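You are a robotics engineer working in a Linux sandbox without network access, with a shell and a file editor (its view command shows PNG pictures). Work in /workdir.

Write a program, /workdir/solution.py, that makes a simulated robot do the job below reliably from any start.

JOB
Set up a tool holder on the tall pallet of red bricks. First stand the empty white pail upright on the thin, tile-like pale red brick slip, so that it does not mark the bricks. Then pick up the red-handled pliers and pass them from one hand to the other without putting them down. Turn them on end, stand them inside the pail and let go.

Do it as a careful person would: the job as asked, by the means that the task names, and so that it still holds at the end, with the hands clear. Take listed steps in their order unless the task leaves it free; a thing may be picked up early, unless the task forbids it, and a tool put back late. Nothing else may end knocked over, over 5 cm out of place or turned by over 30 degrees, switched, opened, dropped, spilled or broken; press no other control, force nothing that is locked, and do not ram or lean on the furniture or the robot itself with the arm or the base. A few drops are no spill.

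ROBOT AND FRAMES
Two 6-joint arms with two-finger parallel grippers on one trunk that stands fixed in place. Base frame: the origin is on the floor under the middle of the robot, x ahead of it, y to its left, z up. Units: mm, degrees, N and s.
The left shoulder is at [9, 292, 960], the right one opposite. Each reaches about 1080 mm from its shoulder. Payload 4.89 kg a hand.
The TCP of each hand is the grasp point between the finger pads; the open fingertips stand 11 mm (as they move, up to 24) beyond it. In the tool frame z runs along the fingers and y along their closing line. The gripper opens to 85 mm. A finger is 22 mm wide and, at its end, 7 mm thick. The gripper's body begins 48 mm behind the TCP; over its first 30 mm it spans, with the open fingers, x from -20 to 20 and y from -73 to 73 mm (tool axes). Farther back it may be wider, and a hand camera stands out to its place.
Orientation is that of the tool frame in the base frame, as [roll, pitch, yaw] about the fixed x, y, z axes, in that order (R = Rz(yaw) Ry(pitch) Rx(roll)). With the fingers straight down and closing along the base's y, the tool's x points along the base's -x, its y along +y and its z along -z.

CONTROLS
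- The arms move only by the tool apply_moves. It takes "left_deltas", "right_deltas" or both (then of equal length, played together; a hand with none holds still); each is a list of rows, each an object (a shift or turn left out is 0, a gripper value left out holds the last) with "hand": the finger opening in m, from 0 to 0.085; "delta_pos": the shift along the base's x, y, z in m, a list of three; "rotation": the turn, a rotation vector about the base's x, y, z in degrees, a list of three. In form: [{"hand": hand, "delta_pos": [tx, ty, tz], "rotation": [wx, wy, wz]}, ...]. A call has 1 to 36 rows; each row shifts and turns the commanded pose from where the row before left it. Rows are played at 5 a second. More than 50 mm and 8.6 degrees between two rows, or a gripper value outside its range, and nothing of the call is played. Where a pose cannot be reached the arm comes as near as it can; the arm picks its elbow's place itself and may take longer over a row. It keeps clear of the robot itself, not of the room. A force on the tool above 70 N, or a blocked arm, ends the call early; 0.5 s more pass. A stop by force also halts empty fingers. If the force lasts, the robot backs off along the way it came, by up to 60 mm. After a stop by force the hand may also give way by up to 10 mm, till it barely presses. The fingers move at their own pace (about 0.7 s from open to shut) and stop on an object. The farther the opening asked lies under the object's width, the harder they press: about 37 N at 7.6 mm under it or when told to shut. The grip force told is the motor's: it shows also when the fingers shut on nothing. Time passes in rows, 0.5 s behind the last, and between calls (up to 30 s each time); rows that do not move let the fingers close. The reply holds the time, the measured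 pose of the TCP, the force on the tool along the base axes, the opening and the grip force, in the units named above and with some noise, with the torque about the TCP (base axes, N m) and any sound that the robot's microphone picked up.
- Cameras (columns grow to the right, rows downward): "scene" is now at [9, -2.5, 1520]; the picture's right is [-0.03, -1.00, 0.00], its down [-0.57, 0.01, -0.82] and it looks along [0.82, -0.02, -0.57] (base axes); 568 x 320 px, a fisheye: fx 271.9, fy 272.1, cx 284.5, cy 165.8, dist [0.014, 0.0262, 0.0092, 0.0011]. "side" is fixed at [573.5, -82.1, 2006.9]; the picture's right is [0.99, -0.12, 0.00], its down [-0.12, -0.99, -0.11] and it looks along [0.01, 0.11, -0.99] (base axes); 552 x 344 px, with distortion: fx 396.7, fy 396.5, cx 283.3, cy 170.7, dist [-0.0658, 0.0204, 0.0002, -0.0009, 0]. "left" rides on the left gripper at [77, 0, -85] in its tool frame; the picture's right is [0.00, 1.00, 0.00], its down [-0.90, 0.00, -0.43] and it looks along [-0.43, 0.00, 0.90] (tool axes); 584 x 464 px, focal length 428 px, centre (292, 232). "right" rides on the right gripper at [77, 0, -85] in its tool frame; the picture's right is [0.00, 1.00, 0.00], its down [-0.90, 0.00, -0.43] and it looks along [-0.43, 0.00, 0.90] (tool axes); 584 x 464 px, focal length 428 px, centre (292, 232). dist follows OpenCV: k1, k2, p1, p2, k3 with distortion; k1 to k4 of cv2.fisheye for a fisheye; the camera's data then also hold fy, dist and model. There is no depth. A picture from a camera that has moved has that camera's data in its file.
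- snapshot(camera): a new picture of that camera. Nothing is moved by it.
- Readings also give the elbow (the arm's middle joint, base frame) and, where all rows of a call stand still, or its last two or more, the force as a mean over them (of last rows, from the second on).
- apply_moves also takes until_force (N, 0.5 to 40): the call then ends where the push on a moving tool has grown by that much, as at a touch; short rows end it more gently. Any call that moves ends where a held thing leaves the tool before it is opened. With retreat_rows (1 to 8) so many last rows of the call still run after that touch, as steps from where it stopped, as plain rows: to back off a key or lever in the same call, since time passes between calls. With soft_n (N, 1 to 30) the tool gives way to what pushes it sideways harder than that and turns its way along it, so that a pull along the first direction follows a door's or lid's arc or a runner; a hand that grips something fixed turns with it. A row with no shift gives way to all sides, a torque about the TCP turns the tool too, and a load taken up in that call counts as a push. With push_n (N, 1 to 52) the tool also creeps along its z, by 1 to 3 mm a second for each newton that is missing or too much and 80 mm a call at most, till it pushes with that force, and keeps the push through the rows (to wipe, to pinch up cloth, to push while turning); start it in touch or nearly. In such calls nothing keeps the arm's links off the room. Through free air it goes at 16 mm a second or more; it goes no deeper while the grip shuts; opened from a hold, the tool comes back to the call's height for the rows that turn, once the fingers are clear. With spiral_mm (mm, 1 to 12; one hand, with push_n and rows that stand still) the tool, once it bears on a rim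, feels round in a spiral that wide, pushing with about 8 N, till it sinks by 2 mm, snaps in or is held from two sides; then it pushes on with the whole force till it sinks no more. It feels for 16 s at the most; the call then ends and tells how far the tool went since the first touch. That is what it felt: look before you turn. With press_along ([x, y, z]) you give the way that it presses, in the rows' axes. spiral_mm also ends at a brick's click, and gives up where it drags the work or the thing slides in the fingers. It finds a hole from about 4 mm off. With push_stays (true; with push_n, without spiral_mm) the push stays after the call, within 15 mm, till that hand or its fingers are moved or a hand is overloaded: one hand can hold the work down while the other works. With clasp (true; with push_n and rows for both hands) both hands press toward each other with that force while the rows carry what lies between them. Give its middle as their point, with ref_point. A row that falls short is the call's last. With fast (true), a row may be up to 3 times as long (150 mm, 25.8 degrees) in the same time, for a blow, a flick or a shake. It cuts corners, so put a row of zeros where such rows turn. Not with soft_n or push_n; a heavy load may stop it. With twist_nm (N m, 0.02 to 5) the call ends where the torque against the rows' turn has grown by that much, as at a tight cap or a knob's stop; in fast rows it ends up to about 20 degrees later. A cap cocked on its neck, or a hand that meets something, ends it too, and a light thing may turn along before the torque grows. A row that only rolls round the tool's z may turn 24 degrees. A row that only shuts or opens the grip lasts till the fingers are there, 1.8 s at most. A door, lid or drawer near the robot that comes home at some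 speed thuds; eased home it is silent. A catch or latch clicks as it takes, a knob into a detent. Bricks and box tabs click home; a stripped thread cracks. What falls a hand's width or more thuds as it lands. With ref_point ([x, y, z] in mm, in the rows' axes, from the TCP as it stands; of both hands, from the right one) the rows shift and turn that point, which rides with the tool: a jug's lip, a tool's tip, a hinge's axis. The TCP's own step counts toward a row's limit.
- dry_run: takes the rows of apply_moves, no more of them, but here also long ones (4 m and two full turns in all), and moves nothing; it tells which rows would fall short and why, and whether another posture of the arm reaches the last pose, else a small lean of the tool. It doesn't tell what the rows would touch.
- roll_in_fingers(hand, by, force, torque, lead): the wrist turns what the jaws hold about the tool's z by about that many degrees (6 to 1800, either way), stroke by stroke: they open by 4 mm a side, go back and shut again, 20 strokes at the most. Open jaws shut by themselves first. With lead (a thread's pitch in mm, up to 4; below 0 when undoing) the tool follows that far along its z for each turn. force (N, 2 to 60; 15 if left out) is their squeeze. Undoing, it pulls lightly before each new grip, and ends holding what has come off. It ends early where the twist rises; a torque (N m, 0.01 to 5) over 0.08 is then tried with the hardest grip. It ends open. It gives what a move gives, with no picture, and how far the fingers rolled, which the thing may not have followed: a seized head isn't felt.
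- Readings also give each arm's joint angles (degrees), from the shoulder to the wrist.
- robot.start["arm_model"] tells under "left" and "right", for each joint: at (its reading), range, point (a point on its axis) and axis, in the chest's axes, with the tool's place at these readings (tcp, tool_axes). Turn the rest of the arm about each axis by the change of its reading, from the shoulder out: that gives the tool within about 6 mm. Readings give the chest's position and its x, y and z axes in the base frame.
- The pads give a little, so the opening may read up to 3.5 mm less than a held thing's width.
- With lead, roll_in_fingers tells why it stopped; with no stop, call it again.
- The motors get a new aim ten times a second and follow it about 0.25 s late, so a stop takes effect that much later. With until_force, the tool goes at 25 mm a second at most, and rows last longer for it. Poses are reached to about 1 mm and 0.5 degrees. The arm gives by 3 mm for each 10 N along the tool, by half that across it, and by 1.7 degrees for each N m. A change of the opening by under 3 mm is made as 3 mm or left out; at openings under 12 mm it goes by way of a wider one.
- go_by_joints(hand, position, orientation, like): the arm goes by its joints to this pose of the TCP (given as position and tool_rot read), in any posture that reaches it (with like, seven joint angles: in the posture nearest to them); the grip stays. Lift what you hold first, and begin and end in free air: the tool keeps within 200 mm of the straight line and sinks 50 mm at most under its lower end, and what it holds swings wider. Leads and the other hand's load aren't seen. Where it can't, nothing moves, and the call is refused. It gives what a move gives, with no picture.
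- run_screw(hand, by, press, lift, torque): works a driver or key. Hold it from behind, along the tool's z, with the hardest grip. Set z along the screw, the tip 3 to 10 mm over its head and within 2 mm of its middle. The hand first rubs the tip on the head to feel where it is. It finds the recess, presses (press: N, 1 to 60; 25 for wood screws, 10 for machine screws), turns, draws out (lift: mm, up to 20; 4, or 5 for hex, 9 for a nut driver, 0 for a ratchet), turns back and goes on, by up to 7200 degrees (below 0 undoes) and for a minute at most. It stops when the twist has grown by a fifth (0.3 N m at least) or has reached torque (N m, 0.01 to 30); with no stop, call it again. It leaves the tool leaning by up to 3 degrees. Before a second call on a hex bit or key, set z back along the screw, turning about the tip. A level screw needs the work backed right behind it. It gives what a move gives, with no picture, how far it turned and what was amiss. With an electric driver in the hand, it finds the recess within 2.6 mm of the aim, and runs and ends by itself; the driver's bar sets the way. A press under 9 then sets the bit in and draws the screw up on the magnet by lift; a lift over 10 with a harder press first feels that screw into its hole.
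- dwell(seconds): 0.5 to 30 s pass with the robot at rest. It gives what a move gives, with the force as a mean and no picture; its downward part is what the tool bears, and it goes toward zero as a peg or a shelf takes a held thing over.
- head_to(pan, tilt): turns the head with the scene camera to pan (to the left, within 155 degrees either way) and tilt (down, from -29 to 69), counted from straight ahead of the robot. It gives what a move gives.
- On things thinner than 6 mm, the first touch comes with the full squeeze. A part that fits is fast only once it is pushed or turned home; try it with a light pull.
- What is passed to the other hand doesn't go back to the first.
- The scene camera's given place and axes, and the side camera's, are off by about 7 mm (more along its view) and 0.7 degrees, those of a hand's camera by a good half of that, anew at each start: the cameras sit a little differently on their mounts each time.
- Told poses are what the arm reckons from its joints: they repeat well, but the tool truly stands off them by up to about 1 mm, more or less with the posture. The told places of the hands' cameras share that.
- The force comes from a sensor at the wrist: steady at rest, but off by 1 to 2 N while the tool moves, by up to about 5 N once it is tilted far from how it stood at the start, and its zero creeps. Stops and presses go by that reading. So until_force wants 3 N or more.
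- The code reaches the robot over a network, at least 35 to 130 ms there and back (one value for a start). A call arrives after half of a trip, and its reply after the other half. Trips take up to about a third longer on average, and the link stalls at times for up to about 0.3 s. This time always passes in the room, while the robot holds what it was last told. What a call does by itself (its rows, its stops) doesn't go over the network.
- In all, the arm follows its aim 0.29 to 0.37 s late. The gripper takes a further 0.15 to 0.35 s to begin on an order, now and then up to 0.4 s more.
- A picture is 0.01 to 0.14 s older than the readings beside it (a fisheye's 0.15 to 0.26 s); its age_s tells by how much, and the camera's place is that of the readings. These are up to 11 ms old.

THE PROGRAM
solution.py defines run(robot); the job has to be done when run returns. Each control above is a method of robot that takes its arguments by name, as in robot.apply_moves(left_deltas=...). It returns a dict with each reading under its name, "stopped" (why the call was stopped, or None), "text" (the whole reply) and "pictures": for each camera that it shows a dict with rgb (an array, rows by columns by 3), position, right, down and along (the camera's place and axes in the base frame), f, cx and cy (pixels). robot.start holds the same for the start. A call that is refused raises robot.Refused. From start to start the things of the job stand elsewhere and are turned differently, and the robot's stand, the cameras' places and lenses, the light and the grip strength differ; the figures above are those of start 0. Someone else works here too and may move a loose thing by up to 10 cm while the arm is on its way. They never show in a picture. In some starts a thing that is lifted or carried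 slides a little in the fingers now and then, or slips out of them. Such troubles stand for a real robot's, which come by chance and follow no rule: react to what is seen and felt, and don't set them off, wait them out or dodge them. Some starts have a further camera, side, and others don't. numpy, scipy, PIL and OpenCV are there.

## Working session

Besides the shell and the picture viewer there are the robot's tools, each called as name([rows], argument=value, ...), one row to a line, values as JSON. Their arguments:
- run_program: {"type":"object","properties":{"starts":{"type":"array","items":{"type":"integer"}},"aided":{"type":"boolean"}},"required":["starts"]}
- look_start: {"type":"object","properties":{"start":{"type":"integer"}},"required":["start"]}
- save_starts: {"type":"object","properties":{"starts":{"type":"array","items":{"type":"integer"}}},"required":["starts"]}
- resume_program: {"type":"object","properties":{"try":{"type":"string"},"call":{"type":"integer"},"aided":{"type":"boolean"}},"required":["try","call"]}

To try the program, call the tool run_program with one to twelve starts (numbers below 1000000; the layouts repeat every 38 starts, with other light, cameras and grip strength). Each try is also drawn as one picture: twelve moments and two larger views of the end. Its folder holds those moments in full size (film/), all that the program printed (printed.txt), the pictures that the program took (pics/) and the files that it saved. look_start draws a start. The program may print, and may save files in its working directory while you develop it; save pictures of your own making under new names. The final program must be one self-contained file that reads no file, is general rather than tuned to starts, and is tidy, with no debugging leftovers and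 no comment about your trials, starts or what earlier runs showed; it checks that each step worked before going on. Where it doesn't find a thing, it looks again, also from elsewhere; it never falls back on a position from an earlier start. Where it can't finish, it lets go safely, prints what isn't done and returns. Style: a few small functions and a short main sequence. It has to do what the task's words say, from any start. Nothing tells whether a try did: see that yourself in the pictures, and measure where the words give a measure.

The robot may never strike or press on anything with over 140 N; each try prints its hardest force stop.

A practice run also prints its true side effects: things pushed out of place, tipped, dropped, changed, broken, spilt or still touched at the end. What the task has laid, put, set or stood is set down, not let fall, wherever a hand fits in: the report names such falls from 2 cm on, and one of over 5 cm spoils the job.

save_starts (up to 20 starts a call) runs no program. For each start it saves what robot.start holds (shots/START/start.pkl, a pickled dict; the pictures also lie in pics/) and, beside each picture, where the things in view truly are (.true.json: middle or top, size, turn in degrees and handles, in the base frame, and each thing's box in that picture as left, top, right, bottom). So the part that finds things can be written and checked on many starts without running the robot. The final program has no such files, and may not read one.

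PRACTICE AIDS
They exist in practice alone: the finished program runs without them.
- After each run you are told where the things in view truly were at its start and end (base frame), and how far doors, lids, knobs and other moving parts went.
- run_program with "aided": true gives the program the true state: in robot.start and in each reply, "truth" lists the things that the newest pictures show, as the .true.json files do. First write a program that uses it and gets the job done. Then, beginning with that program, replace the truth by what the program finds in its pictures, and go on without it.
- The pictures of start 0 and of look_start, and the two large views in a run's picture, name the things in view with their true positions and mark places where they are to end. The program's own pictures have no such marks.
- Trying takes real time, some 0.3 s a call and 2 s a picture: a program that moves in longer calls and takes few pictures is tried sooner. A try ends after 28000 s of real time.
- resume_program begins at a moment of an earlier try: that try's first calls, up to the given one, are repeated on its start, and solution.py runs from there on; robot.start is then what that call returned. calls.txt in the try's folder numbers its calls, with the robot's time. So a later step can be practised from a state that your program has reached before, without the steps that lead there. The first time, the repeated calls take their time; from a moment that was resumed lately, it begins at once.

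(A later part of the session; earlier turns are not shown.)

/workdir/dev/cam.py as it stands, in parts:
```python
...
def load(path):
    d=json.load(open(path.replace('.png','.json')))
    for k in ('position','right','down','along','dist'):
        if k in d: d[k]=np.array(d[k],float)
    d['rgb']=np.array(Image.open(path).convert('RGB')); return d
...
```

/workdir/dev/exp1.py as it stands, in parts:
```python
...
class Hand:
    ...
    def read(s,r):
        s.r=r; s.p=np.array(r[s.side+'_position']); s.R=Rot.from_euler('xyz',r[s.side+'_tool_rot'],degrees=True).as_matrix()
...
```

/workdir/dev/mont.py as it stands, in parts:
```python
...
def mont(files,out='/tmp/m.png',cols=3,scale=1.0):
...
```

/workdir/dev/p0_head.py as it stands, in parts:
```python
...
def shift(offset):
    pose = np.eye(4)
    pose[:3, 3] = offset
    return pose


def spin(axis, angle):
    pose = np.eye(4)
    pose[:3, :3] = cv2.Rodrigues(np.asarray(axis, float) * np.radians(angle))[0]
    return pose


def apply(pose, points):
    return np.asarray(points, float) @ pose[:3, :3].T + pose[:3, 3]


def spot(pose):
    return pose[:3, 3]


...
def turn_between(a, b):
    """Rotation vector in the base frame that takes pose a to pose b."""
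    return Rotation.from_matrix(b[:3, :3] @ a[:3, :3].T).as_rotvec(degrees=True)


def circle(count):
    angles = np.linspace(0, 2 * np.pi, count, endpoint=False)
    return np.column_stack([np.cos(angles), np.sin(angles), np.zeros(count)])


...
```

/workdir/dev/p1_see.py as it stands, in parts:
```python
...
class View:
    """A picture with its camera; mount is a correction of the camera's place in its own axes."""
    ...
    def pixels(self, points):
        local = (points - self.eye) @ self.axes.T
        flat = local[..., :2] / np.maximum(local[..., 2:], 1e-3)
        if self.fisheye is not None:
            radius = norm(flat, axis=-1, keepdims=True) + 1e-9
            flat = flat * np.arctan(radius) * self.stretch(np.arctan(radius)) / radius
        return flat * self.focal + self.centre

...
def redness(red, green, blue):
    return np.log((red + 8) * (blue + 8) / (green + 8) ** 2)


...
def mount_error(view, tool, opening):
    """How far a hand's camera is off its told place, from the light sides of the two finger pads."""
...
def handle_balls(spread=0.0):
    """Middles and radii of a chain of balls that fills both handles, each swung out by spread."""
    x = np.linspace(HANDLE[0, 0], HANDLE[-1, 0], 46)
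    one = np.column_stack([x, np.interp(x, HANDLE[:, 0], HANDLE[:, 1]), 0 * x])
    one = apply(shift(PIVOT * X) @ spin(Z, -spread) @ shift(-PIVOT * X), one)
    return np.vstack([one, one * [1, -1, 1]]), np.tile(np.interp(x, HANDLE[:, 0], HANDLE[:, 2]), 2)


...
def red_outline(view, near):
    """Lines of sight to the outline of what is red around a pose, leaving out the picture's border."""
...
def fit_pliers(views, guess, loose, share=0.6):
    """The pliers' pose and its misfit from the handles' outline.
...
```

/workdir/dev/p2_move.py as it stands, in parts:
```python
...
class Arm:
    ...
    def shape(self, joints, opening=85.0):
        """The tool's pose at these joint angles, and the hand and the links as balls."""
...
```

```bash
cd /workdir/dev; cat p3_job.py; cat p9_dev.py
```

```text
# ---------------------------------------------------------------- looking around

class Job:
    """The robot, its newest readings, and where the things were last seen."""

    def __init__(self, robot):
        self.robot, self.reading = robot, dict(robot.start)
        self.room = Room()
        self.arms = [Arm(self, "left"), Arm(self, "right")]
        self.slip = self.pail = self.pliers = self.taker = None
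        self.brick_top = self.deck = None

    def call(self, control, **arguments):
        reply = getattr(self.robot, control)(**arguments)
        self.reading.update(reply)
        return reply

    def free_arms(self):
        return [arm for arm in self.arms if arm.grip is None]

    def holder(self):
        return next((arm for arm in self.arms if arm.grip is not None), None)

    def overview(self, pan=0.0):
        """A picture from the head, with the empty hands out of the way."""
        for arm in self.free_arms():
            arm.park()
        if norm(np.subtract(self.reading["head pan, tilt"], [pan, 38])) > 2:
            self.call("head_to", pan=pan, tilt=38.0)
            self.call("dwell", seconds=0.5)
        return View(self.call("snapshot", camera="scene")["pictures"]["scene"])


def viewpoints(arm, target, distance, tilts):
    """Poses from which the hand's camera has the target above the fingers, each with its cost."""
    bearing = np.degrees(np.arctan2(*(target - arm.base)[1::-1]))
    for tilt, side, roll in product(tilts, (0, -35, 35, -70, 70), (0, -45, 45, -90, 90)):
        sight = shift(target) @ spin(Z, bearing + side) @ spin(Y, 180 - tilt) @ spin(Z, roll)
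        pose = backed(sight, distance) @ spin(Y, 20) @ shift([-77, 0, 85])
        strain = arm.strain([pose])
        if np.isfinite(strain):
            yield strain + abs(tilt - tilts[0]) + 0.15 * abs(arm.solve(pose) - arm.joints).max(), arm, pose


def look_at(job, target, distance, tilts=(15, 30, 45, 55)):
    """A picture of a point, from the empty hand that gets there best."""
    arm, pose = cheapest((option for arm in job.free_arms() for option in viewpoints(arm, target, distance, tilts)),
                         "look there")
    if arm.other.grip is None:
        arm.other.park()
    if arm.opening < 80:
        arm.set_opening(85)
    arm.travel(pose)
    return arm.view()


def search(job, name, find, last, hints, distance):
    """Finds a thing from close by: where it was last, where the head sees it, or in a sweep over the pallet."""
    def places():
        if last is not None:
            yield spot(last)
        for pan in (0, 20, -20):
            yield from hints(job.overview(pan))
        yield from (np.array([x, y, AREA[:, 2].mean()]) for y in (0, 200, -200, 400, -400) for x in (480, 680, 880))

    for place in places():
        try:
            pose = find(look_at(job, place, distance))
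            if pose is not None and norm(spot(pose) - place) > 70:
                pose = find(look_at(job, spot(pose), distance))
        except Trouble:
            continue
        if pose is not None:
            return pose
    raise Trouble(f"the {name} cannot be found")


def spots(*poses):
    return [spot(pose) for pose in poses if pose is not None]


def locate_slip(job):
    job.slip = search(job, "brick slip", find_slip, job.slip, lambda view: spots(find_slip(view)), 330)


def locate_pail(job):
    job.pail = job.room.pail = search(job, "pail", find_pail, job.pail, lambda view: spots(find_pail(view)), 270)


def locate_pliers(job):
    heights = job.brick_top + PLIERS_THICK / 2, job.deck + PLIERS_THICK / 2

    def hints(view):
        seen = [find_pliers(view, [height]) for height in heights]
        patches = sorted(red_patches(view, heights[0]), key=lambda patch: -job.room.height_at(patch).mean())
        return [apply(pose, -20 * X) for pose in seen if pose is not None] + [patch.mean(0) for patch in patches[:2]]

    job.pliers = search(job, "pliers", lambda view: find_pliers(view, heights), job.pliers, hints, 270)


def survey(job):
    """Finds the slip and the pail, and charts the bricks."""
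    view = job.overview()
    locate_slip(job)
    job.brick_top = job.slip[2, 3] - SLIP_THICK
    job.deck = job.brick_top - BRICK_ON_EDGE
    job.room.chart(view, job.slip, job.deck)
    locate_pail(job)


# ---------------------------------------------------------------- the pail

def pail_grips():
    """Tool poses in the pail's frame that pinch its wall, each with its cost."""
    wall = shift([RIM_RADIUS - 2.3, 0, -23]) @ spin(Y, 180 + PAIL_TAPER)
    return [(abs(lean), wall @ spin(Z, flip) @ spin(Y, lean)) for lean in (0, 15, -15, 30, -30) for flip in (90, -90)]


def pail_balls():
    rings = [(radius * point + depth * Z) for radius, depth in ((52, -20), (48, -60), (42, -102)) for point in circle(8)]
    return np.column_stack([rings, np.full(len(rings), 18.0)])


def on_slip(job):
    return shift(spot(job.slip) + PAIL_HEIGHT * Z)


def pail_is_on_slip(job):
    along, across, up = abs(apply(inv(job.slip), spot(job.pail)) - PAIL_HEIGHT * Z)
    return along < 25 and across < 4.5 and up < 9


def best_side(arm, pail, grip, top, near):
    """The side from which to hold a pail that stands there and is raised to top: its cost and its turn."""
    options = []
    for angle in range(0, 360, 15):
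        pose = pail @ spin(Z, angle) @ grip
        strain = arm.strain([pose, lifted(pose, top - pail[2, 3]), backed(pose, 85)], PAIL_OPENING, with_pail=False)
        if np.isfinite(strain):
            options.append((2 * strain + 0.1 * abs(arm.solve(pose) - near).max(), angle))
    return min(options, default=(np.inf, 0))


def plan_pail(job):
    top = max(job.pail[2, 3], on_slip(job)[2, 3]) + PAIL_LIFT
    options = []
    for arm, (cost, grip) in product(job.free_arms(), pail_grips()):
        if cost < min(options, key=lambda option: option[0], default=(np.inf,))[0]:
            pick, angle = best_side(arm, job.pail, grip, top, arm.joints)
            if np.isfinite(pick):
                place = best_side(arm, on_slip(job), grip, top, arm.solve(job.pail @ spin(Z, angle) @ grip))[0]
                options.append((cost + pick + place, arm, grip, spin(Z, angle) @ grip))
    return cheapest(options, "carry the pail to the slip")


def holds_pail(arm):
    return 1.2 < arm.opening < 12


def pick_up_pail(job):
    arm, grip, grasp = plan_pail(job)
    if arm.other.grip is None:
        arm.other.park()
    arm.set_opening(PAIL_OPENING)
    arm.travel(backed(job.pail @ grasp, 85))
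    seen = find_pail(arm.view(), job.pail, 0.45)
    if seen is None or norm(spot(seen) - spot(job.pail)) > 12:
        raise Trouble("the pail is no longer where it was")
    job.pail = job.room.pail = seen
    arm.slide(backed(seen @ grasp, 52))
    if arm.feel(seen @ grasp, 5.0) > 6:
        raise Trouble("the fingers met something at the pail")
    arm.set_opening(0)
    if not holds_pail(arm):
        raise Trouble("the fingers missed the pail")
    arm.grip, arm.load, job.room.pail = grip, carried(inv(grip), pail_balls()), None
    arm.slide(lifted(arm.pose, max(on_slip(job)[2, 3] - seen[2, 3], 0) + PAIL_LIFT), 20)
    return arm


def set_down_pail(job, arm):
    for _ in range(3):
        goal = on_slip(job)
        cost, angle = best_side(arm, goal, arm.grip, goal[2, 3] + PAIL_LIFT, arm.joints)
        if not np.isfinite(cost):
            raise Trouble("the slip is out of this hand's reach")
        goal = goal @ spin(Z, angle) @ arm.grip
        arm.travel(lifted(goal, PAIL_LIFT))
        seen = fit_slip(arm.view(), job.slip, 0.15, 0.5)
        if seen is not None and norm(spot(seen) - spot(job.slip)) < 6:
            break
        arm.park()
        locate_slip(job)
    else:
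        raise Trouble("the slip does not show under the pail")
    if not holds_pail(arm):
        raise Trouble("the pail has slipped from the fingers")
    if not arm.feel(lifted(goal, -9)):
        raise Trouble("the pail did not meet the slip")
    job.pail = on_slip(job)
    let_go(arm, PAIL_OPENING)
    job.room.pail = job.pail


def check_pail(job):
    """Measures the pail and what shows of the slip in one slanted picture."""
    view = look_at(job, spot(job.pail) - 50 * Z, 340, (35, 45, 25, 55))
    pail, slip = find_pail(view, job.pail), fit_slip(view, job.slip, 0.2, 0.5)
    if slip is None:
        locate_slip(job)
    else:
        job.slip = slip
    if pail is None:
        locate_pail(job)
    else:
        job.pail = job.room.pail = pail


def stand_pail(job):
    for _ in range(4):
        if pail_is_on_slip(job):
            return
        set_down_pail(job, pick_up_pail(job))
        check_pail(job)
    raise Trouble("the pail does not stand in the middle of the slip")


# ---------------------------------------------------------------- the pliers

def lying_grip(station, lean, flip):
    """Tool pose in the frame of lying pliers: across both handles, the pads' lowest corner at the station."""
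    tip, sine, cosine = tip_length(50), np.sin(np.radians(lean)), np.cos(np.radians(lean))
    corner = shift([station, 0, 1 - PLIERS_THICK / 2])
    return corner @ shift([tip * sine - 11 * np.sign(lean) * cosine, 0, tip * cosine + 11 * abs(sine)]) @ spin(Y, 180 + lean) @ spin(Z, flip)


def end_grip(slant, roll):
    """Tool pose in the pliers' frame: across the ends of both handles, nearly from behind."""
    return spin(X, roll) @ shift(-68 * X) @ spin(Y, 90 + slant) @ spin(Z, 180)


def pliers_balls():
    return np.array([(x, y, 0, 14) for x in (-74, -40, -5) for y in (-16, 16)] + [(x, 0, 0, 14) for x in (30, 52, 74)], float)


def holds_pliers(arm):
    return 18 < arm.opening < 64


def plan_pliers(job, arms, station, leans):
    """Hand, grip and grasp for lying pliers. A grasp may be skewed for reach: the fingers then turn them."""
    flat = shift(spot(job.pliers)) @ spin(Z, heading(job.pliers))
    options = []
    for arm, lean, flip, skew in product(arms, leans, (0, 180), range(-30, 31, 5)):
        grip = lying_grip(station, lean, flip)
        grasp = shift(station * X) @ spin(Z, skew) @ shift(-station * X) @ grip
        pose = flat @ grasp
        strain = arm.strain([pose, lifted(pose, 25), backed(lifted(pose, 15), 70)], PLIERS_OPENING, pads=False)
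        options.append((0.5 * strain + abs(skew) + 0.25 * abs(lean - leans[0]) + flip / 30 * np.sign(leans[0]), arm, grip, grasp))
    return cheapest(options, "reach the pliers")


def see_held_pliers(arm, views):
    """Measures how the pliers sit in the hand, and keeps that as its grip."""
    expected = arm.pose @ inv(arm.grip)
    for droop in (0, 25, -25):
        guess = arm.pose @ spin(Y, droop) @ inv(arm.grip)
        pose = fit_pliers(views, guess, np.array([10, 3, 8, 2, 12, 5, 0.5]), 0.4)[0]
        if pose is not None and holds_pliers(arm):
            arm.grip = inv(pose) @ arm.pose
            arm.load = carried(inv(arm.grip), pliers_balls())
            return pose
    raise Trouble("the pliers do not show in the hand")


def pick_up_pliers(job, arms, station, leans):
    arm, grip, grasp = plan_pliers(job, arms, station, leans)
    arm.other.park()
    arm.set_opening(PLIERS_OPENING)
    arm.travel(backed(lifted(job.pliers @ grasp, 15), 70))
    seen = fit_pliers([arm.view()], job.pliers, np.array([8, 8, 8, 1, 2, 8, 1.0]))[0]
    if seen is None or norm(spot(seen) - spot(job.pliers)) > 12 or norm(turn_between(seen, job.pliers)) > 10:
        raise Trouble("the pliers are no longer where they were")
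    goal = shift(spot(seen)) @ spin(Z, heading(job.pliers)) @ grasp
    sink = (tip_length(50) - tip_length(PLIERS_OPENING)) * -goal[2, 2]
    arm.slide(lifted(goal, 20))
    short = arm.feel(lifted(goal, -3))
    if short > sink + 9:
        raise Trouble("the fingers met something at the pliers")
    arm.slide(lifted(arm.pose, sink + 0.7 if short else 0))
    arm.set_opening(0)
    if not holds_pliers(arm):
        raise Trouble("the fingers missed the pliers")
    arm.grip, arm.load = grip, carried(inv(grip), pliers_balls())
    raise_hand(arm, max(job.brick_top - seen[2, 3], 0) + 45)
    see_held_pliers(arm, [arm.view()])
    return arm


def raise_hand(arm, height):
    """Lifts the hand, drawing it in toward its shoulder as far as the reach requires."""
    inward = (arm.base - spot(arm.pose)) * [1, 1, 0]
    goals = (shift(inward * share) @ lifted(arm.pose, height) for share in np.arange(0, 0.2, 0.005))
    arm.slide(next((goal for goal in goals if arm.solve(goal) is not None), lifted(arm.pose, height)), 15)


def meeting_places(job, giver):
    """Poses of the pliers for the pass, the best first: low, over the bricks and not over the pail."""
    places = []
    for x, y, rise, yaw, dip in product(range(500, 901, 50), range(-200, 201, 50), (60, 110, 160, 210, 260),
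                                        (60, 90, 120), (0, 20, 40)):
        pose = shift([x, y, job.brick_top + rise]) @ spin(Z, yaw * giver.sign) @ spin(Y, dip)
        places.append((rise / 5 + abs(yaw - 90) / 6 + abs(dip - 20) / 4, pose))
    ground = {}
    for _, pose in places:
        key = tuple(pose[:2, 3])
        if key not in ground:
            ring = spot(pose) + np.vstack([circle(8) * 40, circle(12) * 100])
            ground[key] = (60 * np.mean(job.room.height_at(ring) < job.brick_top - 20)
                           + 0.2 * max(170 - norm((spot(pose) - spot(job.pail))[:2]), 0))
    return [pose for _, pose in sorted(places, key=lambda place: place[0] + ground[tuple(place[1][:2, 3])])]


def plan_pass(job, giver):
    taker = giver.other
    for slant, roll in ((15, 0), (30, 0), (0, 0), (15, 180), (30, 180)):
        grip = end_grip(slant, roll)
        if gap_between(carried(grip, hand_balls(PLIERS_OPENING)), carried(giver.grip, hand_balls(giver.opening))) < 0:
            continue
        for pliers in meeting_places(job, giver):
            give, take = pliers @ giver.grip, pliers @ grip
            if (giver.solve(give) is not None and taker.strain([take, backed(take, 70)]) < 8
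                    and giver.strain([give, backed(give, 60)]) < 8
                    and job.room.clearance(carried(pliers, pliers_balls())) > 25
                    and gap_between(giver.shape(giver.solve(give))[1][8:], taker.shape(taker.solve(take))[1][8:]) > 10):
                return pliers, grip
    raise Trouble("there is no place for the hands to meet")


def pass_pliers(job, giver):
    taker = giver.other
    pliers, grip = plan_pass(job, giver)
    giver.travel(pliers @ giver.grip)
    see_held_pliers(giver, [giver.view()])
    giver.slide(pliers @ giver.grip)
    taker.set_opening(PLIERS_OPENING)
    taker.travel(backed(pliers @ grip, 70))
    pliers = see_held_pliers(giver, [giver.view(), taker.view()])
    taker.slide(backed(pliers @ grip, 45))
    if taker.feel(pliers @ grip, 5.0) > 8:
        raise Trouble("the second hand met something at the pliers")
    taker.set_opening(0)
    if not holds_pliers(taker):
        raise Trouble("the second hand missed the pliers")
    taker.grip, taker.load, job.taker = grip, carried(inv(grip), pliers_balls()), taker
    let_go(giver, PLIERS_OPENING, 60)
    giver.park()


def standing_poses(pail):
    """Poses of the pliers with their jaws on the pail's floor and their handles just short of its rim."""
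    foot = 49.0 - PAIL_DEPTH * np.tan(np.radians(STANDING_LEAN))
    return [pail @ spin(Z, angle) @ shift([foot, 0, -PAIL_DEPTH]) @ spin(Y, 90 + STANDING_LEAN) @ spin(X, roll)
            @ shift(-PLIERS_HALF * X) for angle in range(0, 360, 15) for roll in (0, 180)]


def plan_standing(job, arm):
    options = []
    for index, pliers in enumerate(standing_poses(job.pail)):
        pose = pliers @ arm.grip
        strain = arm.strain([pose, lifted(pose, PAIL_DEPTH + 30), backed(pose, 70)], 70, pads=False)
        if np.isfinite(strain):
            options.append((strain + 0.1 * abs(arm.solve(pose) - arm.solve(arm.rest)).max() + 10 * (index % 2), index))
    return cheapest(options, "stand the pliers in the pail")[0]


def stand_pliers(job, arm):
    see_held_pliers(arm, [arm.view()])
    index = plan_standing(job, arm)
    arm.travel(lifted(standing_poses(job.pail)[index] @ arm.grip, PAIL_DEPTH + 30))
    view = arm.view()
    see_held_pliers(arm, [view])
    seen = find_pail(view, job.pail, 0.4)
    if seen is None or norm(spot(seen) - spot(job.pail)) > 12:
        raise Trouble("the pail is no longer where it was")
    pliers = standing_poses(shift([*seen[:2, 3], job.pail[2, 3]]))[index]
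    arm.slide(lifted(pliers @ arm.grip, PAIL_DEPTH + 20))
    arm.slide(lifted(pliers @ arm.grip, 45), 15)
    see_held_pliers(arm, [arm.view()])
    arm.slide(lifted(pliers @ arm.grip, 30), 10)
    short = arm.feel(lifted(pliers @ arm.grip, -12))
    if not 0 < short < 30:
        raise Trouble("the pliers did not meet the floor of the pail")
    job.pliers = arm.pose @ inv(arm.grip)
    let_go(arm, 85, 70)


def let_go(arm, opening, distance=85):
    arm.grip = arm.load = None
    arm.set_opening(opening)
    arm.slide(backed(arm.pose, distance), 20)


def run(robot):
    job = Job(robot)
    survey(job)
    stand_pail(job)
    locate_pliers(job)
    giver = pick_up_pliers(job, job.arms, -5, (40, 50, 57, 30, 15, 0))
    pass_pliers(job, giver)
    stand_pliers(job, job.taker)
    check_pail(job)
    for arm in job.arms:
        arm.park()


# ================= development logging only =================
import time as _time, traceback as _tb, json as _json
np.set_printoptions(precision=1, suppress=True, linewidth=200)
_S = dict(truth={}, job=None, n=0, depth=0)
def _note(reply):
    for t in reply.get("truth") or []:
        if "centre" in t and t["name"] != "facing brick":
            _S["truth"][t["name"].split()[-1]] = t
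def _true(name):
    t = _S["truth"].get(name)
    if t is None: return None
    c = np.array(t["centre"], float)
    if name == "pail": c = c + 60 * Z
    if name == "slip": c = c + 9 * Z
    if name == "pliers" and t["tilt"] < 30: c = c + 7.6 * spin(Z, t["yaw"])[:3, 1]
    return c, t["yaw"], t["tilt"]
def _fmt(name, pose):
    if pose is None: return "None"
    o = f"{spot(pose)} h{heading(pose):.1f} dip{np.degrees(np.arcsin(-pose[2,0])):.1f} tz{np.degrees(np.arccos(np.clip(pose[2,2],-1,1))):.1f}"
    t = _true(name)
    return o + (f" | err {spot(pose)-t[0]} true yaw {t[1]} tilt {t[2]}" if t else "")
def _p(*a): print("  " * _S["depth"] + f"[{_S['job'].reading['time'] if _S['job'] else 0:5.1f} #{_S['n']}]", *a)
_call = Job.call
def _logged_call(self, control, **kw):
    _S["job"] = self
    r = _call(self, control, **kw); _S["n"] += 1; _note(r)
    if control == "apply_moves":
        side = "left" if "left_deltas" in kw else "right"; rows = kw[side + "_deltas"]
        if r["stopped"] or "hand" in rows[0] or "sound" in r["text"] or "until_force" in kw:
            _p(side, len(rows), rows[0].get("hand", ""), "p", r[side + "_position"], "w", r[side + "_grip_width"], "F", r[side + "_ft_force"], (r["stopped"] or "")[:110], [l for l in r["text"].splitlines() if "sound" in l] or "")
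    if control == "snapshot" and r.get("truth"):
        with open("truth.jsonl", "a") as f: f.write(_json.dumps(dict(n=_S["n"], cam=kw["camera"], pos=list(map(float, r["pictures"][kw["camera"]]["position"])), truth=[t for t in r["truth"] if t["name"] != "facing brick"])) + "\n")
    return r
Job.call = _logged_call
def _wrap(fname, name=None, show=None):
    f = globals().get(fname)
    if f is None: return
    def g(*a, **k):
        t = _time.time(); top = _S["depth"]
        inner = _S.get("inner")
        if name: _S["inner"] = True
        elif not show: _p(">", fname); _S["depth"] += 1
        try: r = f(*a, **k)
        except Trouble as e:
            _p("!! TROUBLE in", fname, e); raise
        finally: _S["depth"] = top; _S["inner"] = inner
        if name and not inner: _p(fname, _fmt(name, r[0] if isinstance(r, tuple) else r), f"misfit {r[1]:.2f}" if isinstance(r, tuple) else "", f"({_time.time()-t:.1f}s)")
        if show: _p(fname, show(r), f"({_time.time()-t:.1f}s)")
        return r
    globals()[fname] = g
def _g(T): return f"{spot(T)} z{T[:3,2].round(2).tolist()} x{T[:3,0].round(2).tolist()}"
for _n in ("find_slip", "fit_slip"): _wrap(_n, "slip")
for _n in ("find_pail", "fit_pail"): _wrap(_n, "pail")
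for _n in ("find_pliers", "fit_pliers"): _wrap(_n, "pliers")
for _n in "survey locate_slip locate_pail locate_pliers pick_up_pail set_down_pail check_pail pick_up_pliers pass_pliers stand_pliers recover check_pliers right_pail lay_down".split(): _wrap(_n)
_wrap("plan_pail", show=lambda r: r[0].side + " " + _g(r[2]))
_wrap("plan_pliers", show=lambda r: r[0].side + " " + _g(r[2]))
_wrap("plan_pass", show=lambda r: _g(r[0]) + " grip " + _g(r[1]))
_wrap("plan_standing", show=str)
_run = run
def run(robot):
    _note(robot.start); t = _time.time()
    try: _run(robot)
    except Exception: print(_tb.format_exc())
    print("END", f"{_time.time()-t:.0f}s real", {k: (v["centre"], v["yaw"], v["tilt"]) for k, v in _S["truth"].items()})
```

```bash
cd /workdir; cat runs/004_start0/printed.txt | cut -c1-260; ls runs/004_start0 runs/004_start0/pics; cat dev/cam.py dev/mont.py
```

```text
[  0.0 #0] > survey
  [  7.5 #5] > locate_slip
    [  7.5 #6] find_slip [ 647.3 -115.  1094.7] h152.9 dip-0.0 tz0.0 | err [-7.7 -2.  19.7] true yaw 153.0 tilt 0  (0.1s)
    [ 10.9 #8] find_slip [ 655.1 -112.6 1072.9] h153.2 dip-0.0 tz0.0 | err [ 0.1  0.4 -2.1] true yaw 153.0 tilt 0  (0.1s)
  [ 10.9 #8] > locate_pail
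    [ 14.4 #10] find_pail [ 440.4   99.  1071.4] h0.0 dip-0.0 tz0.0 | err [ 4.4 -5.   6.4] true yaw 176.0 tilt 0  (1.2s)
    [ 18.5 #12] find_pail [ 434.9  102.3 1064.7] h0.0 dip-0.0 tz0.0 | err [-1.1 -1.7 -0.3] true yaw 176.0 tilt 0  (3.1s)
[ 18.5 #12] > pick_up_pail
  [ 18.5 #12] plan_pail right [ 32.9 -56.9 -23. ] z[-0.05, 0.09, -0.99] x[-0.87, -0.5, 0.0] (0.5s)
  [ 26.3 #14] right 1 0.04 p [380.5, -400.1, 1330.2] w 40.3 F [0.0, -0.1, -0.6]  
  [ 30.2 #16] find_pail [ 435.6  103.4 1065.9] h0.0 dip-0.0 tz0.0 | err [-0.4 -0.6  0.9] true yaw 176.0 tilt 0  (0.2s)
  [ 34.3 #18] right 11  p [468.9, 46.6, 1043.3] w 40.3 F [0.2, 0.0, 0.0]  
  [ 36.0 #19] right 1 0.0 p [469.0, 46.5, 1043.3] w 4.9 F [0.5, 0.0, 0.0]  
[ 38.5 #20] > set_down_pail
  [ 41.2 #22] fit_slip None  (0.0s)
  [ 44.9 #23] > locate_slip
    [ 49.5 #25] find_slip [ 653.7 -111.9 1071.7] h153.1 dip-0.0 tz0.0 | err [-1.3  1.1 -3.3] true yaw 153.0 tilt 0  (0.1s)
  [ 53.5 #27] fit_slip [ 655.  -112.8 1071.7] h153.5 dip-0.0 tz0.0 | err [ 0.   0.2 -3.3] true yaw 153.0 tilt 0  (0.0s)
  [ 56.1 #28] right 10  p [653.4, -177.8, 1173.3] w 4.9 F [0.2, -0.8, -0.1] stopped in row 10 (right hand): the force on the tool changed by as much as was asked; the commanded pose now  
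  [ 57.5 #29] right 1 0.04 p [653.6, -177.8, 1173.3] w 40.0 F [0.3, -0.1, -0.4]  
[ 59.2 #30] > check_pail
  [ 65.5 #32] right 1 0.085 p [654.2, -186.9, 1257.7] w 85.1 F [0.1, 0.0, -0.6]  
  [ 67.1 #34] find_pail [ 649.7 -112.8 1195.5] h0.0 dip-0.0 tz0.0 | err [-1.3  0.2  0.5] true yaw 148.0 tilt 0  (0.1s)
  [ 67.1 #34] fit_slip [ 653.7 -112.3 1073.5] h153.3 dip-0.0 tz0.0 | err [-1.3  0.7 -1.5] true yaw 153.0 tilt 0  (0.0s)
[ 67.1 #34] > locate_pliers
  [ 69.6 #36] find_pliers None  (0.3s)
  [ 69.6 #36] find_pliers None  (0.3s)
  [ 75.3 #38] find_pliers [ 863.4    6.4 1073.3] h91.3 dip0.4 tz0.4 | err [0.  0.5 8.3] true yaw 91.0 tilt 1  (0.6s)
[ 75.3 #38] > pick_up_pliers
  [ 75.3 #38] plan_pliers left [ 4.3  0.  15.2] z[-0.77, 0.0, -0.64] x[-0.64, 0.0, 0.77] (0.2s)
  [ 82.3 #40] left 1 0.08 p [379.7, 399.4, 1329.8] w 80.5 F [1.1, 1.1, 0.3]  
  [ 87.1 #42] fit_pliers [ 864.     9.9 1075.4] h91.2 dip-5.8 tz5.8 | err [ 0.6  4.1 10.4] true yaw 91.0 tilt 1 misfit 0.55 (0.1s)
  [ 91.1 #44] left 5  p [863.5, 13.7, 1087.1] w 80.5 F [1.4, 3.0, 0.3]  
  [ 94.0 #46] left 1 0.0 p [863.6, 13.7, 1087.3] w 47.5 F [0.9, 2.9, 0.9]  
  [ 95.4 #48] fit_pliers [ 864.5    6.3 1114.5] h91.1 dip-4.5 tz4.5 | err [0.1 0.5 5.5] true yaw 91.0 tilt 1 misfit 0.45 (0.1s)
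[ 95.4 #48] > pass_pliers
  [ 95.4 #48] plan_pass [ 500.     0.  1114.9] z[0.17, 0.3, 0.94] x[0.47, 0.81, -0.34] grip [-68.   0.   0.] z[0.97, 0.0, -0.26] x[0.26, 0.0, 0.97] (0.7s)
  [102.5 #50] fit_pliers [ 499.7    0.1 1115.9] h59.7 dip19.7 tz19.7 | err [1.2 2.2 4.9] true yaw 59.0 tilt 23 misfit 0.53 (0.1s)
  [104.8 #52] right 1 0.08 p [380.4, -400.7, 1329.5] w 79.9 F [0.1, 0.4, -0.4]  
  [109.5 #55] fit_pliers [ 498.8   -1.6 1111.5] h59.9 dip20.9 tz21.2 | err [0.4 0.6 1.5] true yaw 60.0 tilt 23 misfit 0.87 (0.2s)
  [113.4 #57] right 10  p [467.0, -56.9, 1136.8] w 79.9 F [1.4, -0.1, -2.7]  
  [115.4 #58] right 1 0.0 p [466.7, -56.9, 1136.7] w 55.3 F [0.9, 0.0, -2.5]  
  [116.9 #59] left 1 0.08 p [506.6, 12.7, 1127.3] w 80.5 F [0.4, 2.5, 3.2]  
[122.0 #61] > stand_pliers
  [122.0 #62] fit_pliers [ 497.8   -1.7 1112.4] h60.4 dip23.5 tz23.5 | err [-0.6  0.5  3.4] true yaw 60.0 tilt 23 misfit 0.40 (0.1s)
  [122.0 #62] plan_standing 32 (0.0s)
  [131.9 #65] fit_pliers [ 629.5 -147.  1309.1] h61.9 dip76.4 tz103.6 | err [ 5.5 -6.   1.1] true yaw 63.0 tilt 104 misfit 0.55 (0.2s)
  [131.9 #65] find_pail [ 651.4 -113.7 1195.5] h0.0 dip-0.0 tz0.0 | err [ 0.4 -0.7  0.5] true yaw 148.0 tilt 0  (0.1s)
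  [135.2 #68] fit_pliers [ 631.2 -148.2 1208.3] h59.7 dip76.0 tz104.0 | err [ 6.2 -4.2  0.3] true yaw 61.0 tilt 104 misfit 0.65 (0.1s)
  [138.7 #70] right 9  p [623.2, -162.2, 1231.2] w 55.3 F [0.1, 0.0, -3.9] stopped in row 9 (right hand): the force on the tool changed by as much as was asked; the commanded pose now l 
  [139.9 #71] right 1 0.085 p [623.4, -162.1, 1231.1] w 85.1 F [0.4, 0.1, -1.8]  
[141.4 #72] > check_pail
  [142.6 #74] find_pail [ 650.8 -113.8 1195.3] h0.0 dip-0.0 tz0.0 | err [-0.2 -0.8  0.3] true yaw 148.0 tilt 0  (0.1s)
  [142.6 #74] fit_slip [ 655.  -113.3 1073.2] h153.4 dip-0.0 tz0.0 | err [ 0.  -0.3 -1.8] true yaw 153.0 tilt 0  (0.0s)
END 377s real {'pail': ([651.0, -113.0, 1135.0], 148.0, 0), 'slip': ([655.0, -113.0, 1066.0], 153.0, 0), 'pliers': ([616.0, -138.0, 1162.0], 36.0, 104)}
runs/004_start0:
calls.txt
film
film.png
pics
printed.txt
solution.py
truth.jsonl

runs/004_start0/pics:
000_left.json
000_left.png
000_right.json
000_right.png
000_scene.json
000_scene.png
000_side.json
000_side.png
006_scene.json
006_scene.png
007_scene.json
007_scene.png
009_right.json
009_right.png
012_scene.json
012_scene.png
014_left.json
014_left.png
020_right.json
020_right.png
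028_right.json
028_right.png
032_left.json
032_left.png
034_right.json
034_right.png
043_right.json
043_right.png
046_scene.json
046_scene.png
049_right.json
049_right.png
055_left.json
055_left.png
062_left.json
062_left.png
065_left.json
065_left.png
070_left.json
070_left.png
071_right.json
071_right.png
080_right.json
080_right.png
084_right.json
084_right.png
087_right.json
087_right.png
094_right.json
094_right.png
import numpy as np,cv2,json,pickle
from PIL import Image
from kin import *
def load(path):
    d=json.load(open(path.replace('.png','.json')))
    for k in ('position','right','down','along','dist'):
        if k in d: d[k]=np.array(d[k],float)
    d['rgb']=np.array(Image.open(path).convert('RGB')); return d
def project(c,P):
    d=(np.asarray(P,float)-c['position'])@np.array([c['right'],c['down'],c['along']]).T
    x,y=d[...,0]/d[...,2],d[...,1]/d[...,2]; r=np.hypot(x,y)+1e-9
    s=1
    if c.get('model')=='fisheye':
        t=np.arctan(r);k=c['dist']; s=t*(1+k[0]*t**2+k[1]*t**4+k[2]*t**6+k[3]*t**8)/r
    elif c.get('model')=='radial':
        k=c['dist']; s=1+k[0]*r*r+k[1]*r**4
    return np.stack([c['cx']+c['f']*x*s,c['cy']+c.get('fy',c['f'])*y*s],-1)
import sys
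from PIL import Image,ImageDraw
def mont(files,out='/tmp/m.png',cols=3,scale=1.0):
    ims=[Image.open(f).convert('RGB') if isinstance(f,str) else Image.fromarray(f) for f in files]
    w=max(i.width for i in ims); h=max(i.height for i in ims)
    M=Image.new('RGB',(w*cols,h*((len(ims)+cols-1)//cols)))
    for j,(i,f) in enumerate(zip(ims,files)):
        if isinstance(f,str): ImageDraw.Draw(i).text((2,2),f[-34:],fill=(0,255,0))
        M.paste(i,((j%cols)*w,(j//cols)*h))
    if scale!=1: M=M.resize((int(M.width*scale),int(M.height*scale)),Image.LANCZOS)
    M.save(out)
if __name__=='__main__': mont(sys.argv[3:],cols=int(sys.argv[1]),scale=float(sys.argv[2]))
```

```bash
cd /workdir; P=runs/004_start0/pics; python3 dev/mont.py 3 1.0 $P/049_right.png $P/055_left.png $P/062_left.png $P/070_left.png $P/071_right.png $P/080_right.png $P/084_right.png $P/087_right.png $P/094_right.png; cut -c1-900 runs/004_start0/truth.jsonl | sed -n 10,12p
```

```text
{"n": 34, "cam": "right", "pos": [479.9, -200.9, 1419.2], "truth": [{"name": "gravel pail", "centre": [651.0, -113.0, 1135.0], "size": [140.0, 136.0, 120.0], "yaw": 148.0, "tilt": 0, "foot_top_z": [1075.0, 1195.0]}, {"name": "brick slip", "centre": [655.0, -113.0, 1066.0], "size": [200.0, 112.0, 18.0], "yaw": 153.0, "tilt": 0, "foot_top_z": [1057.0, 1075.0]}, {"name": "pliers", "centre": [871.0, 6.0, 1065.0], "size": [173.0, 40.0, 16.0], "yaw": 91.0, "tilt": 1, "foot_top_z": [1055.0, 1074.0], "handles": [[864.0, -34.0, 1064.0]]}, {"name": "gravel pail", "top": [651.0, -113.0, 1079.0], "size": [83.0, 83.0], "yaw": 148.0}]}
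{"n": 36, "cam": "scene", "pos": [6.7, -0.1, 1514.2], "truth": [{"name": "gravel pail", "centre": [651.0, -113.0, 1135.0], "size": [140.0, 136.0, 120.0], "yaw": 148.0, "tilt": 0, "foot_top_z": [1075.0, 1195.0]}, {"name": "brick slip", "centre": [655.0, -113.0, 1066.0], "size": [200.0, 112.0, 18.0], "yaw": 153.0, "tilt": 0, "foot_top_z": [1057.0, 1075.0]}, {"name": "pliers", "centre": [871.0, 6.0, 1065.0], "size": [173.0, 40.0, 16.0], "yaw": 91.0, "tilt": 1, "foot_top_z": [1055.0, 1074.0], "handles": [[864.0, -34.0, 1064.0]]}, {"name": "gravel pail", "top": [651.0, -113.0, 1079.0], "size": [83.0, 83.0], "yaw": 148.0}]}
{"n": 38, "cam": "right", "pos": [865.9, -84.7, 1324.1], "truth": [{"name": "gravel pail", "centre": [651.0, -113.0, 1135.0], "size": [140.0, 136.0, 120.0], "yaw": 148.0, "tilt": 0, "foot_top_z": [1075.0, 1195.0]}, {"name": "brick slip", "centre": [655.0, -113.0, 1066.0], "size": [200.0, 112.0, 18.0], "yaw": 153.0, "tilt": 0, "foot_top_z": [1057.0, 1075.0]}, {"name": "pliers", "centre": [871.0, 6.0, 1065.0], "size": [173.0, 40.0, 16.0], "yaw": 91.0, "tilt": 1, "foot_top_z": [1055.0, 1074.0], "handles": [[864.0, -34.0, 1064.0]]}, {"name": "gravel pail", "top": [651.0, -113.0, 1079.0], "size": [83.0, 83.0], "yaw": 148.0}]}
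```

View /tmp/m.png

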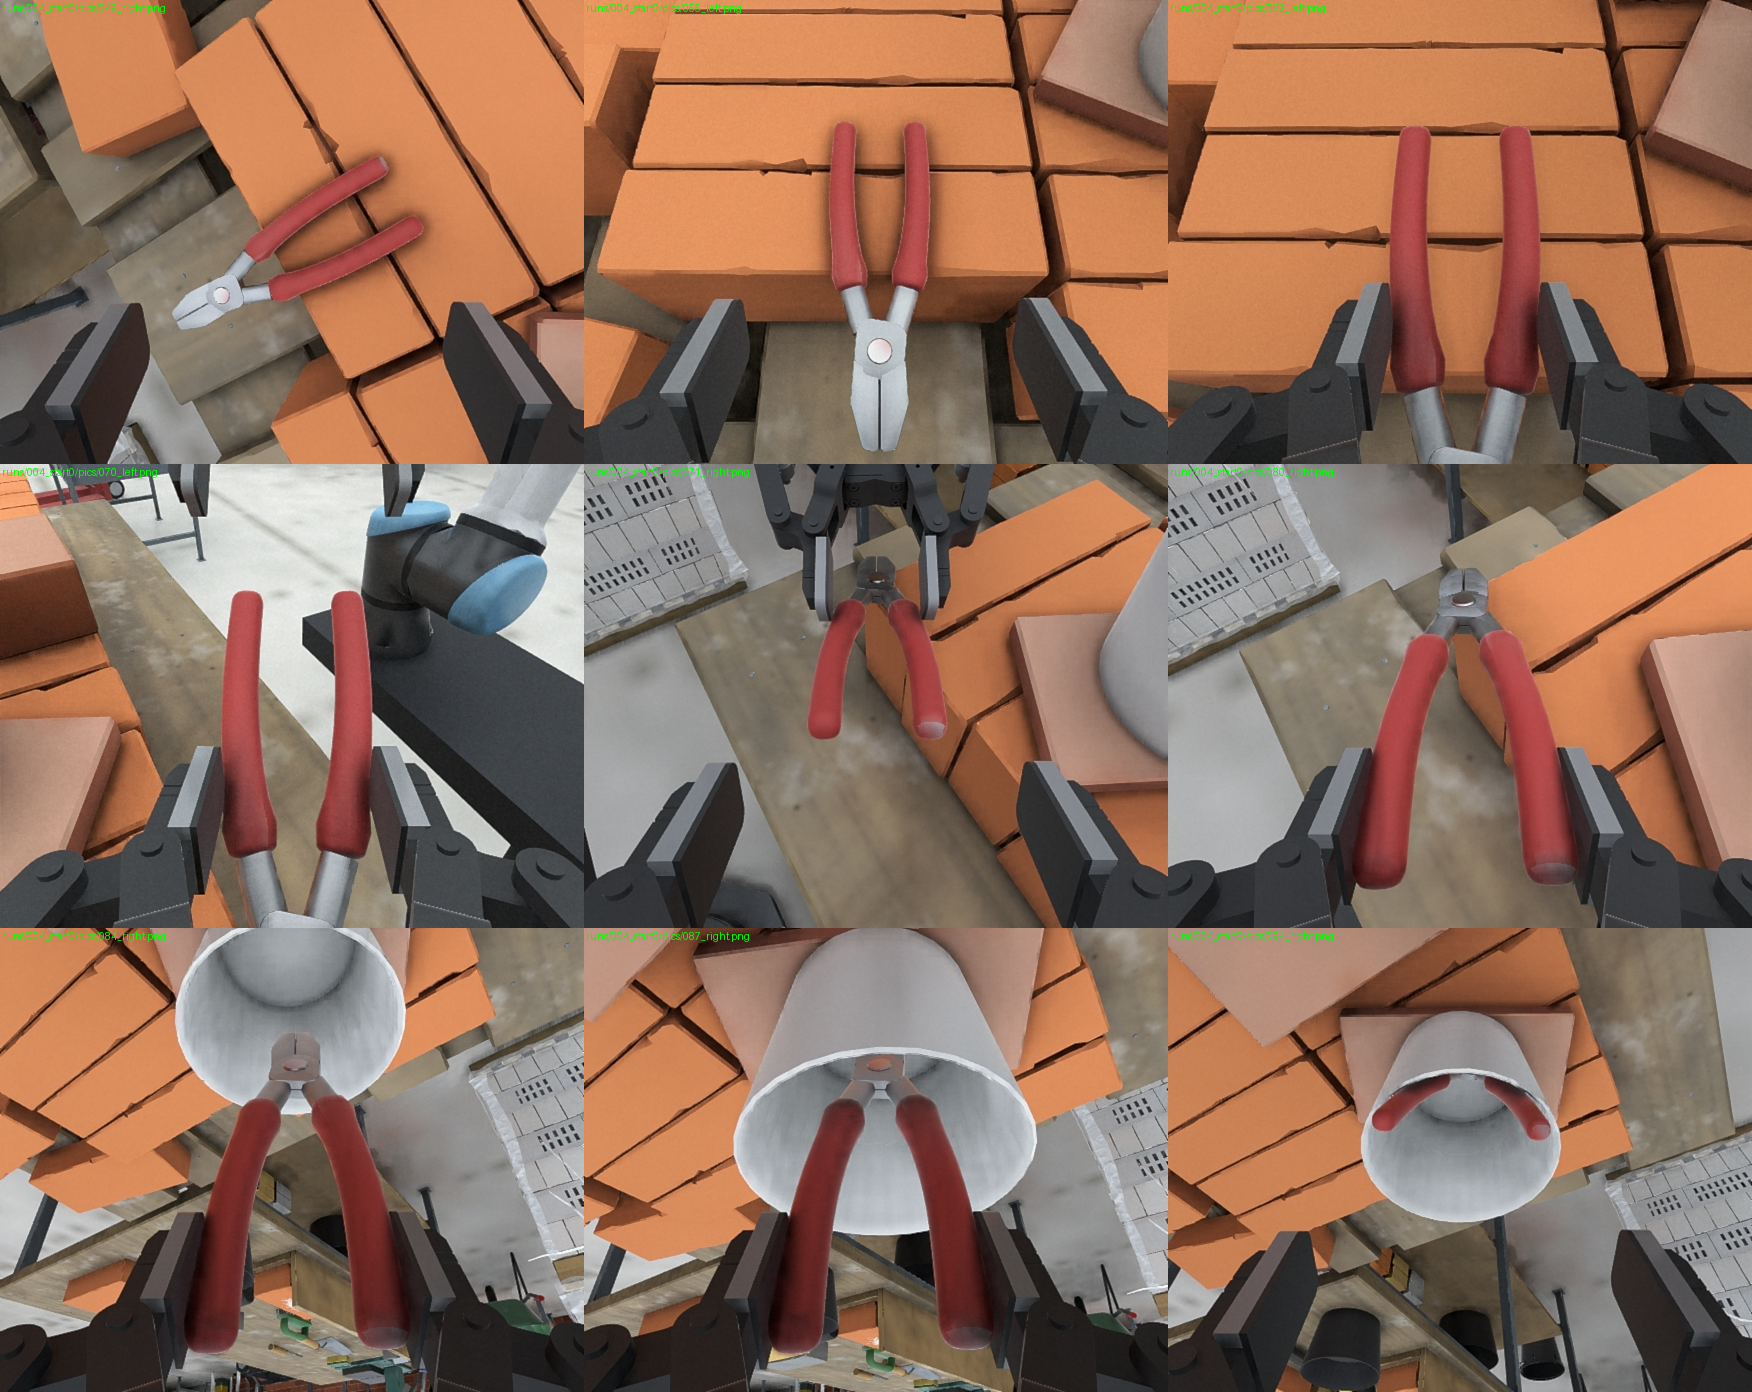

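```bash
cd /workdir/dev; cat > fitmodel.py <<'EOF'
import sys; sys.path.insert(0,'/workdir')
exec(open('p0_head.py').read()+open('p1_see.py').read())
from cam import load
import pickle
np.set_printoptions(precision=2,suppress=True,linewidth=200)
P='/workdir/runs/004_start0/pics/'
st=pickle.load(open('/workdir/shots/0/start.pkl','rb'))
def tool(side):
    T=shift(st[side+'_position']); T[:3,:3]=Rotation.from_euler('xyz',st[side+'_tool_rot'],degrees=True).as_matrix(); return T
mount={s:mount_error(View(load(P+f'000_{s}.png')),tool(s),85.1) for s in ('left','right')}
print(mount)
V={n:View(load(P+n+'.png'),mount[n[4:]]) for n in '049_right 055_left 062_left 065_left 070_left 071_right 080_right'.split()}
groups=[(['049_right','055_left'],shift([863.4,5.9,1065])@spin(Z,91),[3,3,.3,.3,.5,2]),
        (['062_left'],shift([864.4,5.8,1109])@spin(Z,91),[3,3,.5,.3,2,2]),
        (['070_left','071_right'],shift([498.4,-2,1110])@spin(Z,60)@spin(Y,23),[5,5,5,2,2,2]),
        (['080_right'],shift([498.4,-2,1109])@spin(Z,60)@spin(Y,23),[5,5,5,2,1,2])]
for names,g,l in groups:
    for n in names:
        p,m=fit_pliers([V[n]],g,np.array([8,8,8,1,2,8,1.0]))
        print(n,apply(inv(g),spot(p)),turn_between(g,p),m)
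outl={n:red_outline(V[n],g) for names,g,l in groups for n in names}
H0=HANDLE.copy()
def unpack(v):
    H=H0.copy(); H[:,1]+=v[:7]; H[:,2]+=v[7:14]; H[0,0]+=v[14]; H[-2:,0]+=v[15]; return H,v[16]
def res(v):
    global HANDLE
    HANDLE,flat=unpack(v); out=[]
    for i,(names,g,l) in enumerate(groups):
        w=v[17+7*i:24+7*i]; T=g@shift(w[:3])@spin(w[3:6],1)
        mid,rad=handle_balls(w[6])
        for n in names:
            s=apply(T,mid)-V[n].eye; r=outl[n]
            out.append((np.sqrt(np.maximum((s**2).sum(1)-(r@s.T)**2,0))-rad).min(1))
        out.append(3*w/np.array(l+[0.5]))
    out.append(v[:17]*0.3)
    return np.concatenate(out)
f=least_squares(res,np.zeros(17+7*len(groups)),loss='soft_l1',f_scale=0.5)
print(unpack(f.x)); print(f.x[17:].reshape(-1,7)); print(np.abs(f.fun).mean())
HANDLE=unpack(f.x)[0]
for names,g,l in groups:
    for n in names:
        p,m=fit_pliers([V[n]],g,np.array([8,8,8,1,2,8,1.0]))
        print(n,apply(inv(g),spot(p)),turn_between(g,p),m)
EOF
python3 fitmodel.py
```

```text
{'left': array([-0.61, -0.02, -5.93]), 'right': array([-2.09,  2.79, -1.05])}
049_right [ 0.48 -0.06  8.19] [-0.38  0.02  0.26] 0.5793180376685368
055_left [ 4.11 -0.72 10.66] [5.93 0.08 0.2 ] 0.5485326745197078
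062_left [ 0.57 -0.13  4.99] [4.18 0.07 0.07] 0.450996913196456
070_left [ 0.47 -0.52  4.75] [ 3.19 -1.74  0.11] 0.45447438189379613
071_right [-2.22  1.03  2.73] [ 0.31 -0.26 -0.04] 0.5529379481445446
080_right [-1.25  0.63  2.98] [-0.26  0.16  0.34] 0.40511279223743146
(array([[-79.7 ,  20.32,   6.42],
       [-60.  ,  21.01,   6.62],
       [-40.  ,  20.62,   6.59],
       [-20.  ,  19.24,   6.8 ],
       [  0.  ,  16.15,   7.22],
       [  6.52,  14.87,   8.16],
       [  8.02,  14.73,   8.62]]), np.float64(2.531744469899638e-19))
[[ 1.08 -0.42  0.16 -0.   -0.89  0.22 -0.01]
 [-0.27 -0.1  -0.03 -0.   -1.29  0.08  0.05]
 [ 0.01 -0.13  0.39  2.2  -0.66 -0.12  0.01]
 [-0.21  0.7   1.34 -0.93  0.34  0.25 -0.05]]
0.5910829815028235
049_right [-0.08 -0.08  7.81] [-9.29 -0.21  0.21] 0.497262658243955
055_left [ 0.84 -0.66  2.05] [2.71 0.02 0.23] 0.4259269199932391
062_left [-0.32 -0.09 -0.86] [0.77 0.02 0.08] 0.31798105473297616
070_left [-0.38 -0.49 -1.21] [0.1  0.05 0.13] 0.3363195663122997
071_right [0.02 1.05 0.66] [ 0.28 -0.29  0.  ] 0.4844082417642865
080_right [-0.63  0.62  1.59] [-0.47  0.21  0.31] 0.3530700266419299
```

```bash
cd /workdir/dev; cat >> fitmodel.py <<'EOF'
from mont import mont
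ims=[]
for i,(names,g,l) in enumerate(groups):
    w=f.x[17+7*i:24+7*i]; T=g@shift(w[:3])@spin(w[3:6],1); mid,rad=handle_balls(w[6])
    for n in names:
        v=V[n]; raw=load(P+n+'.png')['rgb']; K=4
        im=cv2.resize(raw,None,fx=K,fy=K,interpolation=cv2.INTER_CUBIC)
        px=v.pixels(apply(T,mid)); c=px.mean(0)
        yy,xx=np.mgrid[:im.shape[0],:im.shape[1]]
        m=np.zeros(im.shape[:2],np.uint8)
        for p,q,r in zip(px,apply(T,mid),rad): cv2.circle(m,tuple(np.int32(np.round(((p+.5)*K-.5)*16))),int(r/((q-v.eye)@v.axes[2])*v.focal[0]*K*16),1,-1,shift=4)
        im[m!=cv2.erode(m,None)]=(0,255,0)
        for p in v.pixels(v.eye+outl[n]*100): cv2.circle(im,tuple(np.int32((p+.5)*K)),1,(0,0,255),-1)
        x0,y0=np.int32(np.clip(c*K-450,0,None)); ims.append(im[y0:y0+900,x0:x0+900])
mont(ims[:4],cols=2)
for n in ('049_right','055_left'):
    r=redness(*np.moveaxis(V[n].rgb,-1,0)); print(n)
print(np.round(redness(*np.moveaxis(V['055_left'].rgb,-1,0))[200,238:278],2))
print(V['055_left'].rgb[200,238:278].astype(int).T)
EOF
python3 fitmodel.py | tail -12
```

```text
055_left [ 0.84 -0.66  2.05] [2.71 0.02 0.23] 0.4259269199932391
062_left [-0.32 -0.09 -0.86] [0.77 0.02 0.08] 0.31798105473297616
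070_left [-0.38 -0.49 -1.21] [0.1  0.05 0.13] 0.3363195663122997
071_right [0.02 1.05 0.66] [ 0.28 -0.29  0.  ] 0.4844082417642865
080_right [-0.63  0.62  1.59] [-0.47  0.21  0.31] 0.3530700266419299
049_right
055_left
[0.06 0.07 0.1  0.1  0.1  0.12 0.22 0.38 0.55 0.67 0.71 0.73 0.77 0.79 0.78 0.77 0.77 0.76 0.77 0.78 0.78 0.78 0.78 0.79 0.79 0.78 0.79 0.8  0.81 0.81 0.75 0.58 0.4  0.3  0.17 0.11 0.1  0.09 0.07
 0.06]
[[175 166 157 148 140 136 143 159 161 163 169 172 174 176 176 179 182 184 184 186 188 189 189 186 185 184 182 179 174 167 160 161 158 129 116 118 121 127 135 143]
 [107 100  93  87  82  79  80  85  76  71  73  73  72  72  73  76  78  80  80  80  82  82  81  79  78  77  75  73  71  68  68  80  91  74  67  69  70  74  81  86]
 [ 68  64  61  56  52  51  56  68  65  63  67  69  69  70  71  73  77  78  78  80  82  82  81  77  76  74  72  71  69  66  65  74  81  58  46  44  44  47  51  55]]
```

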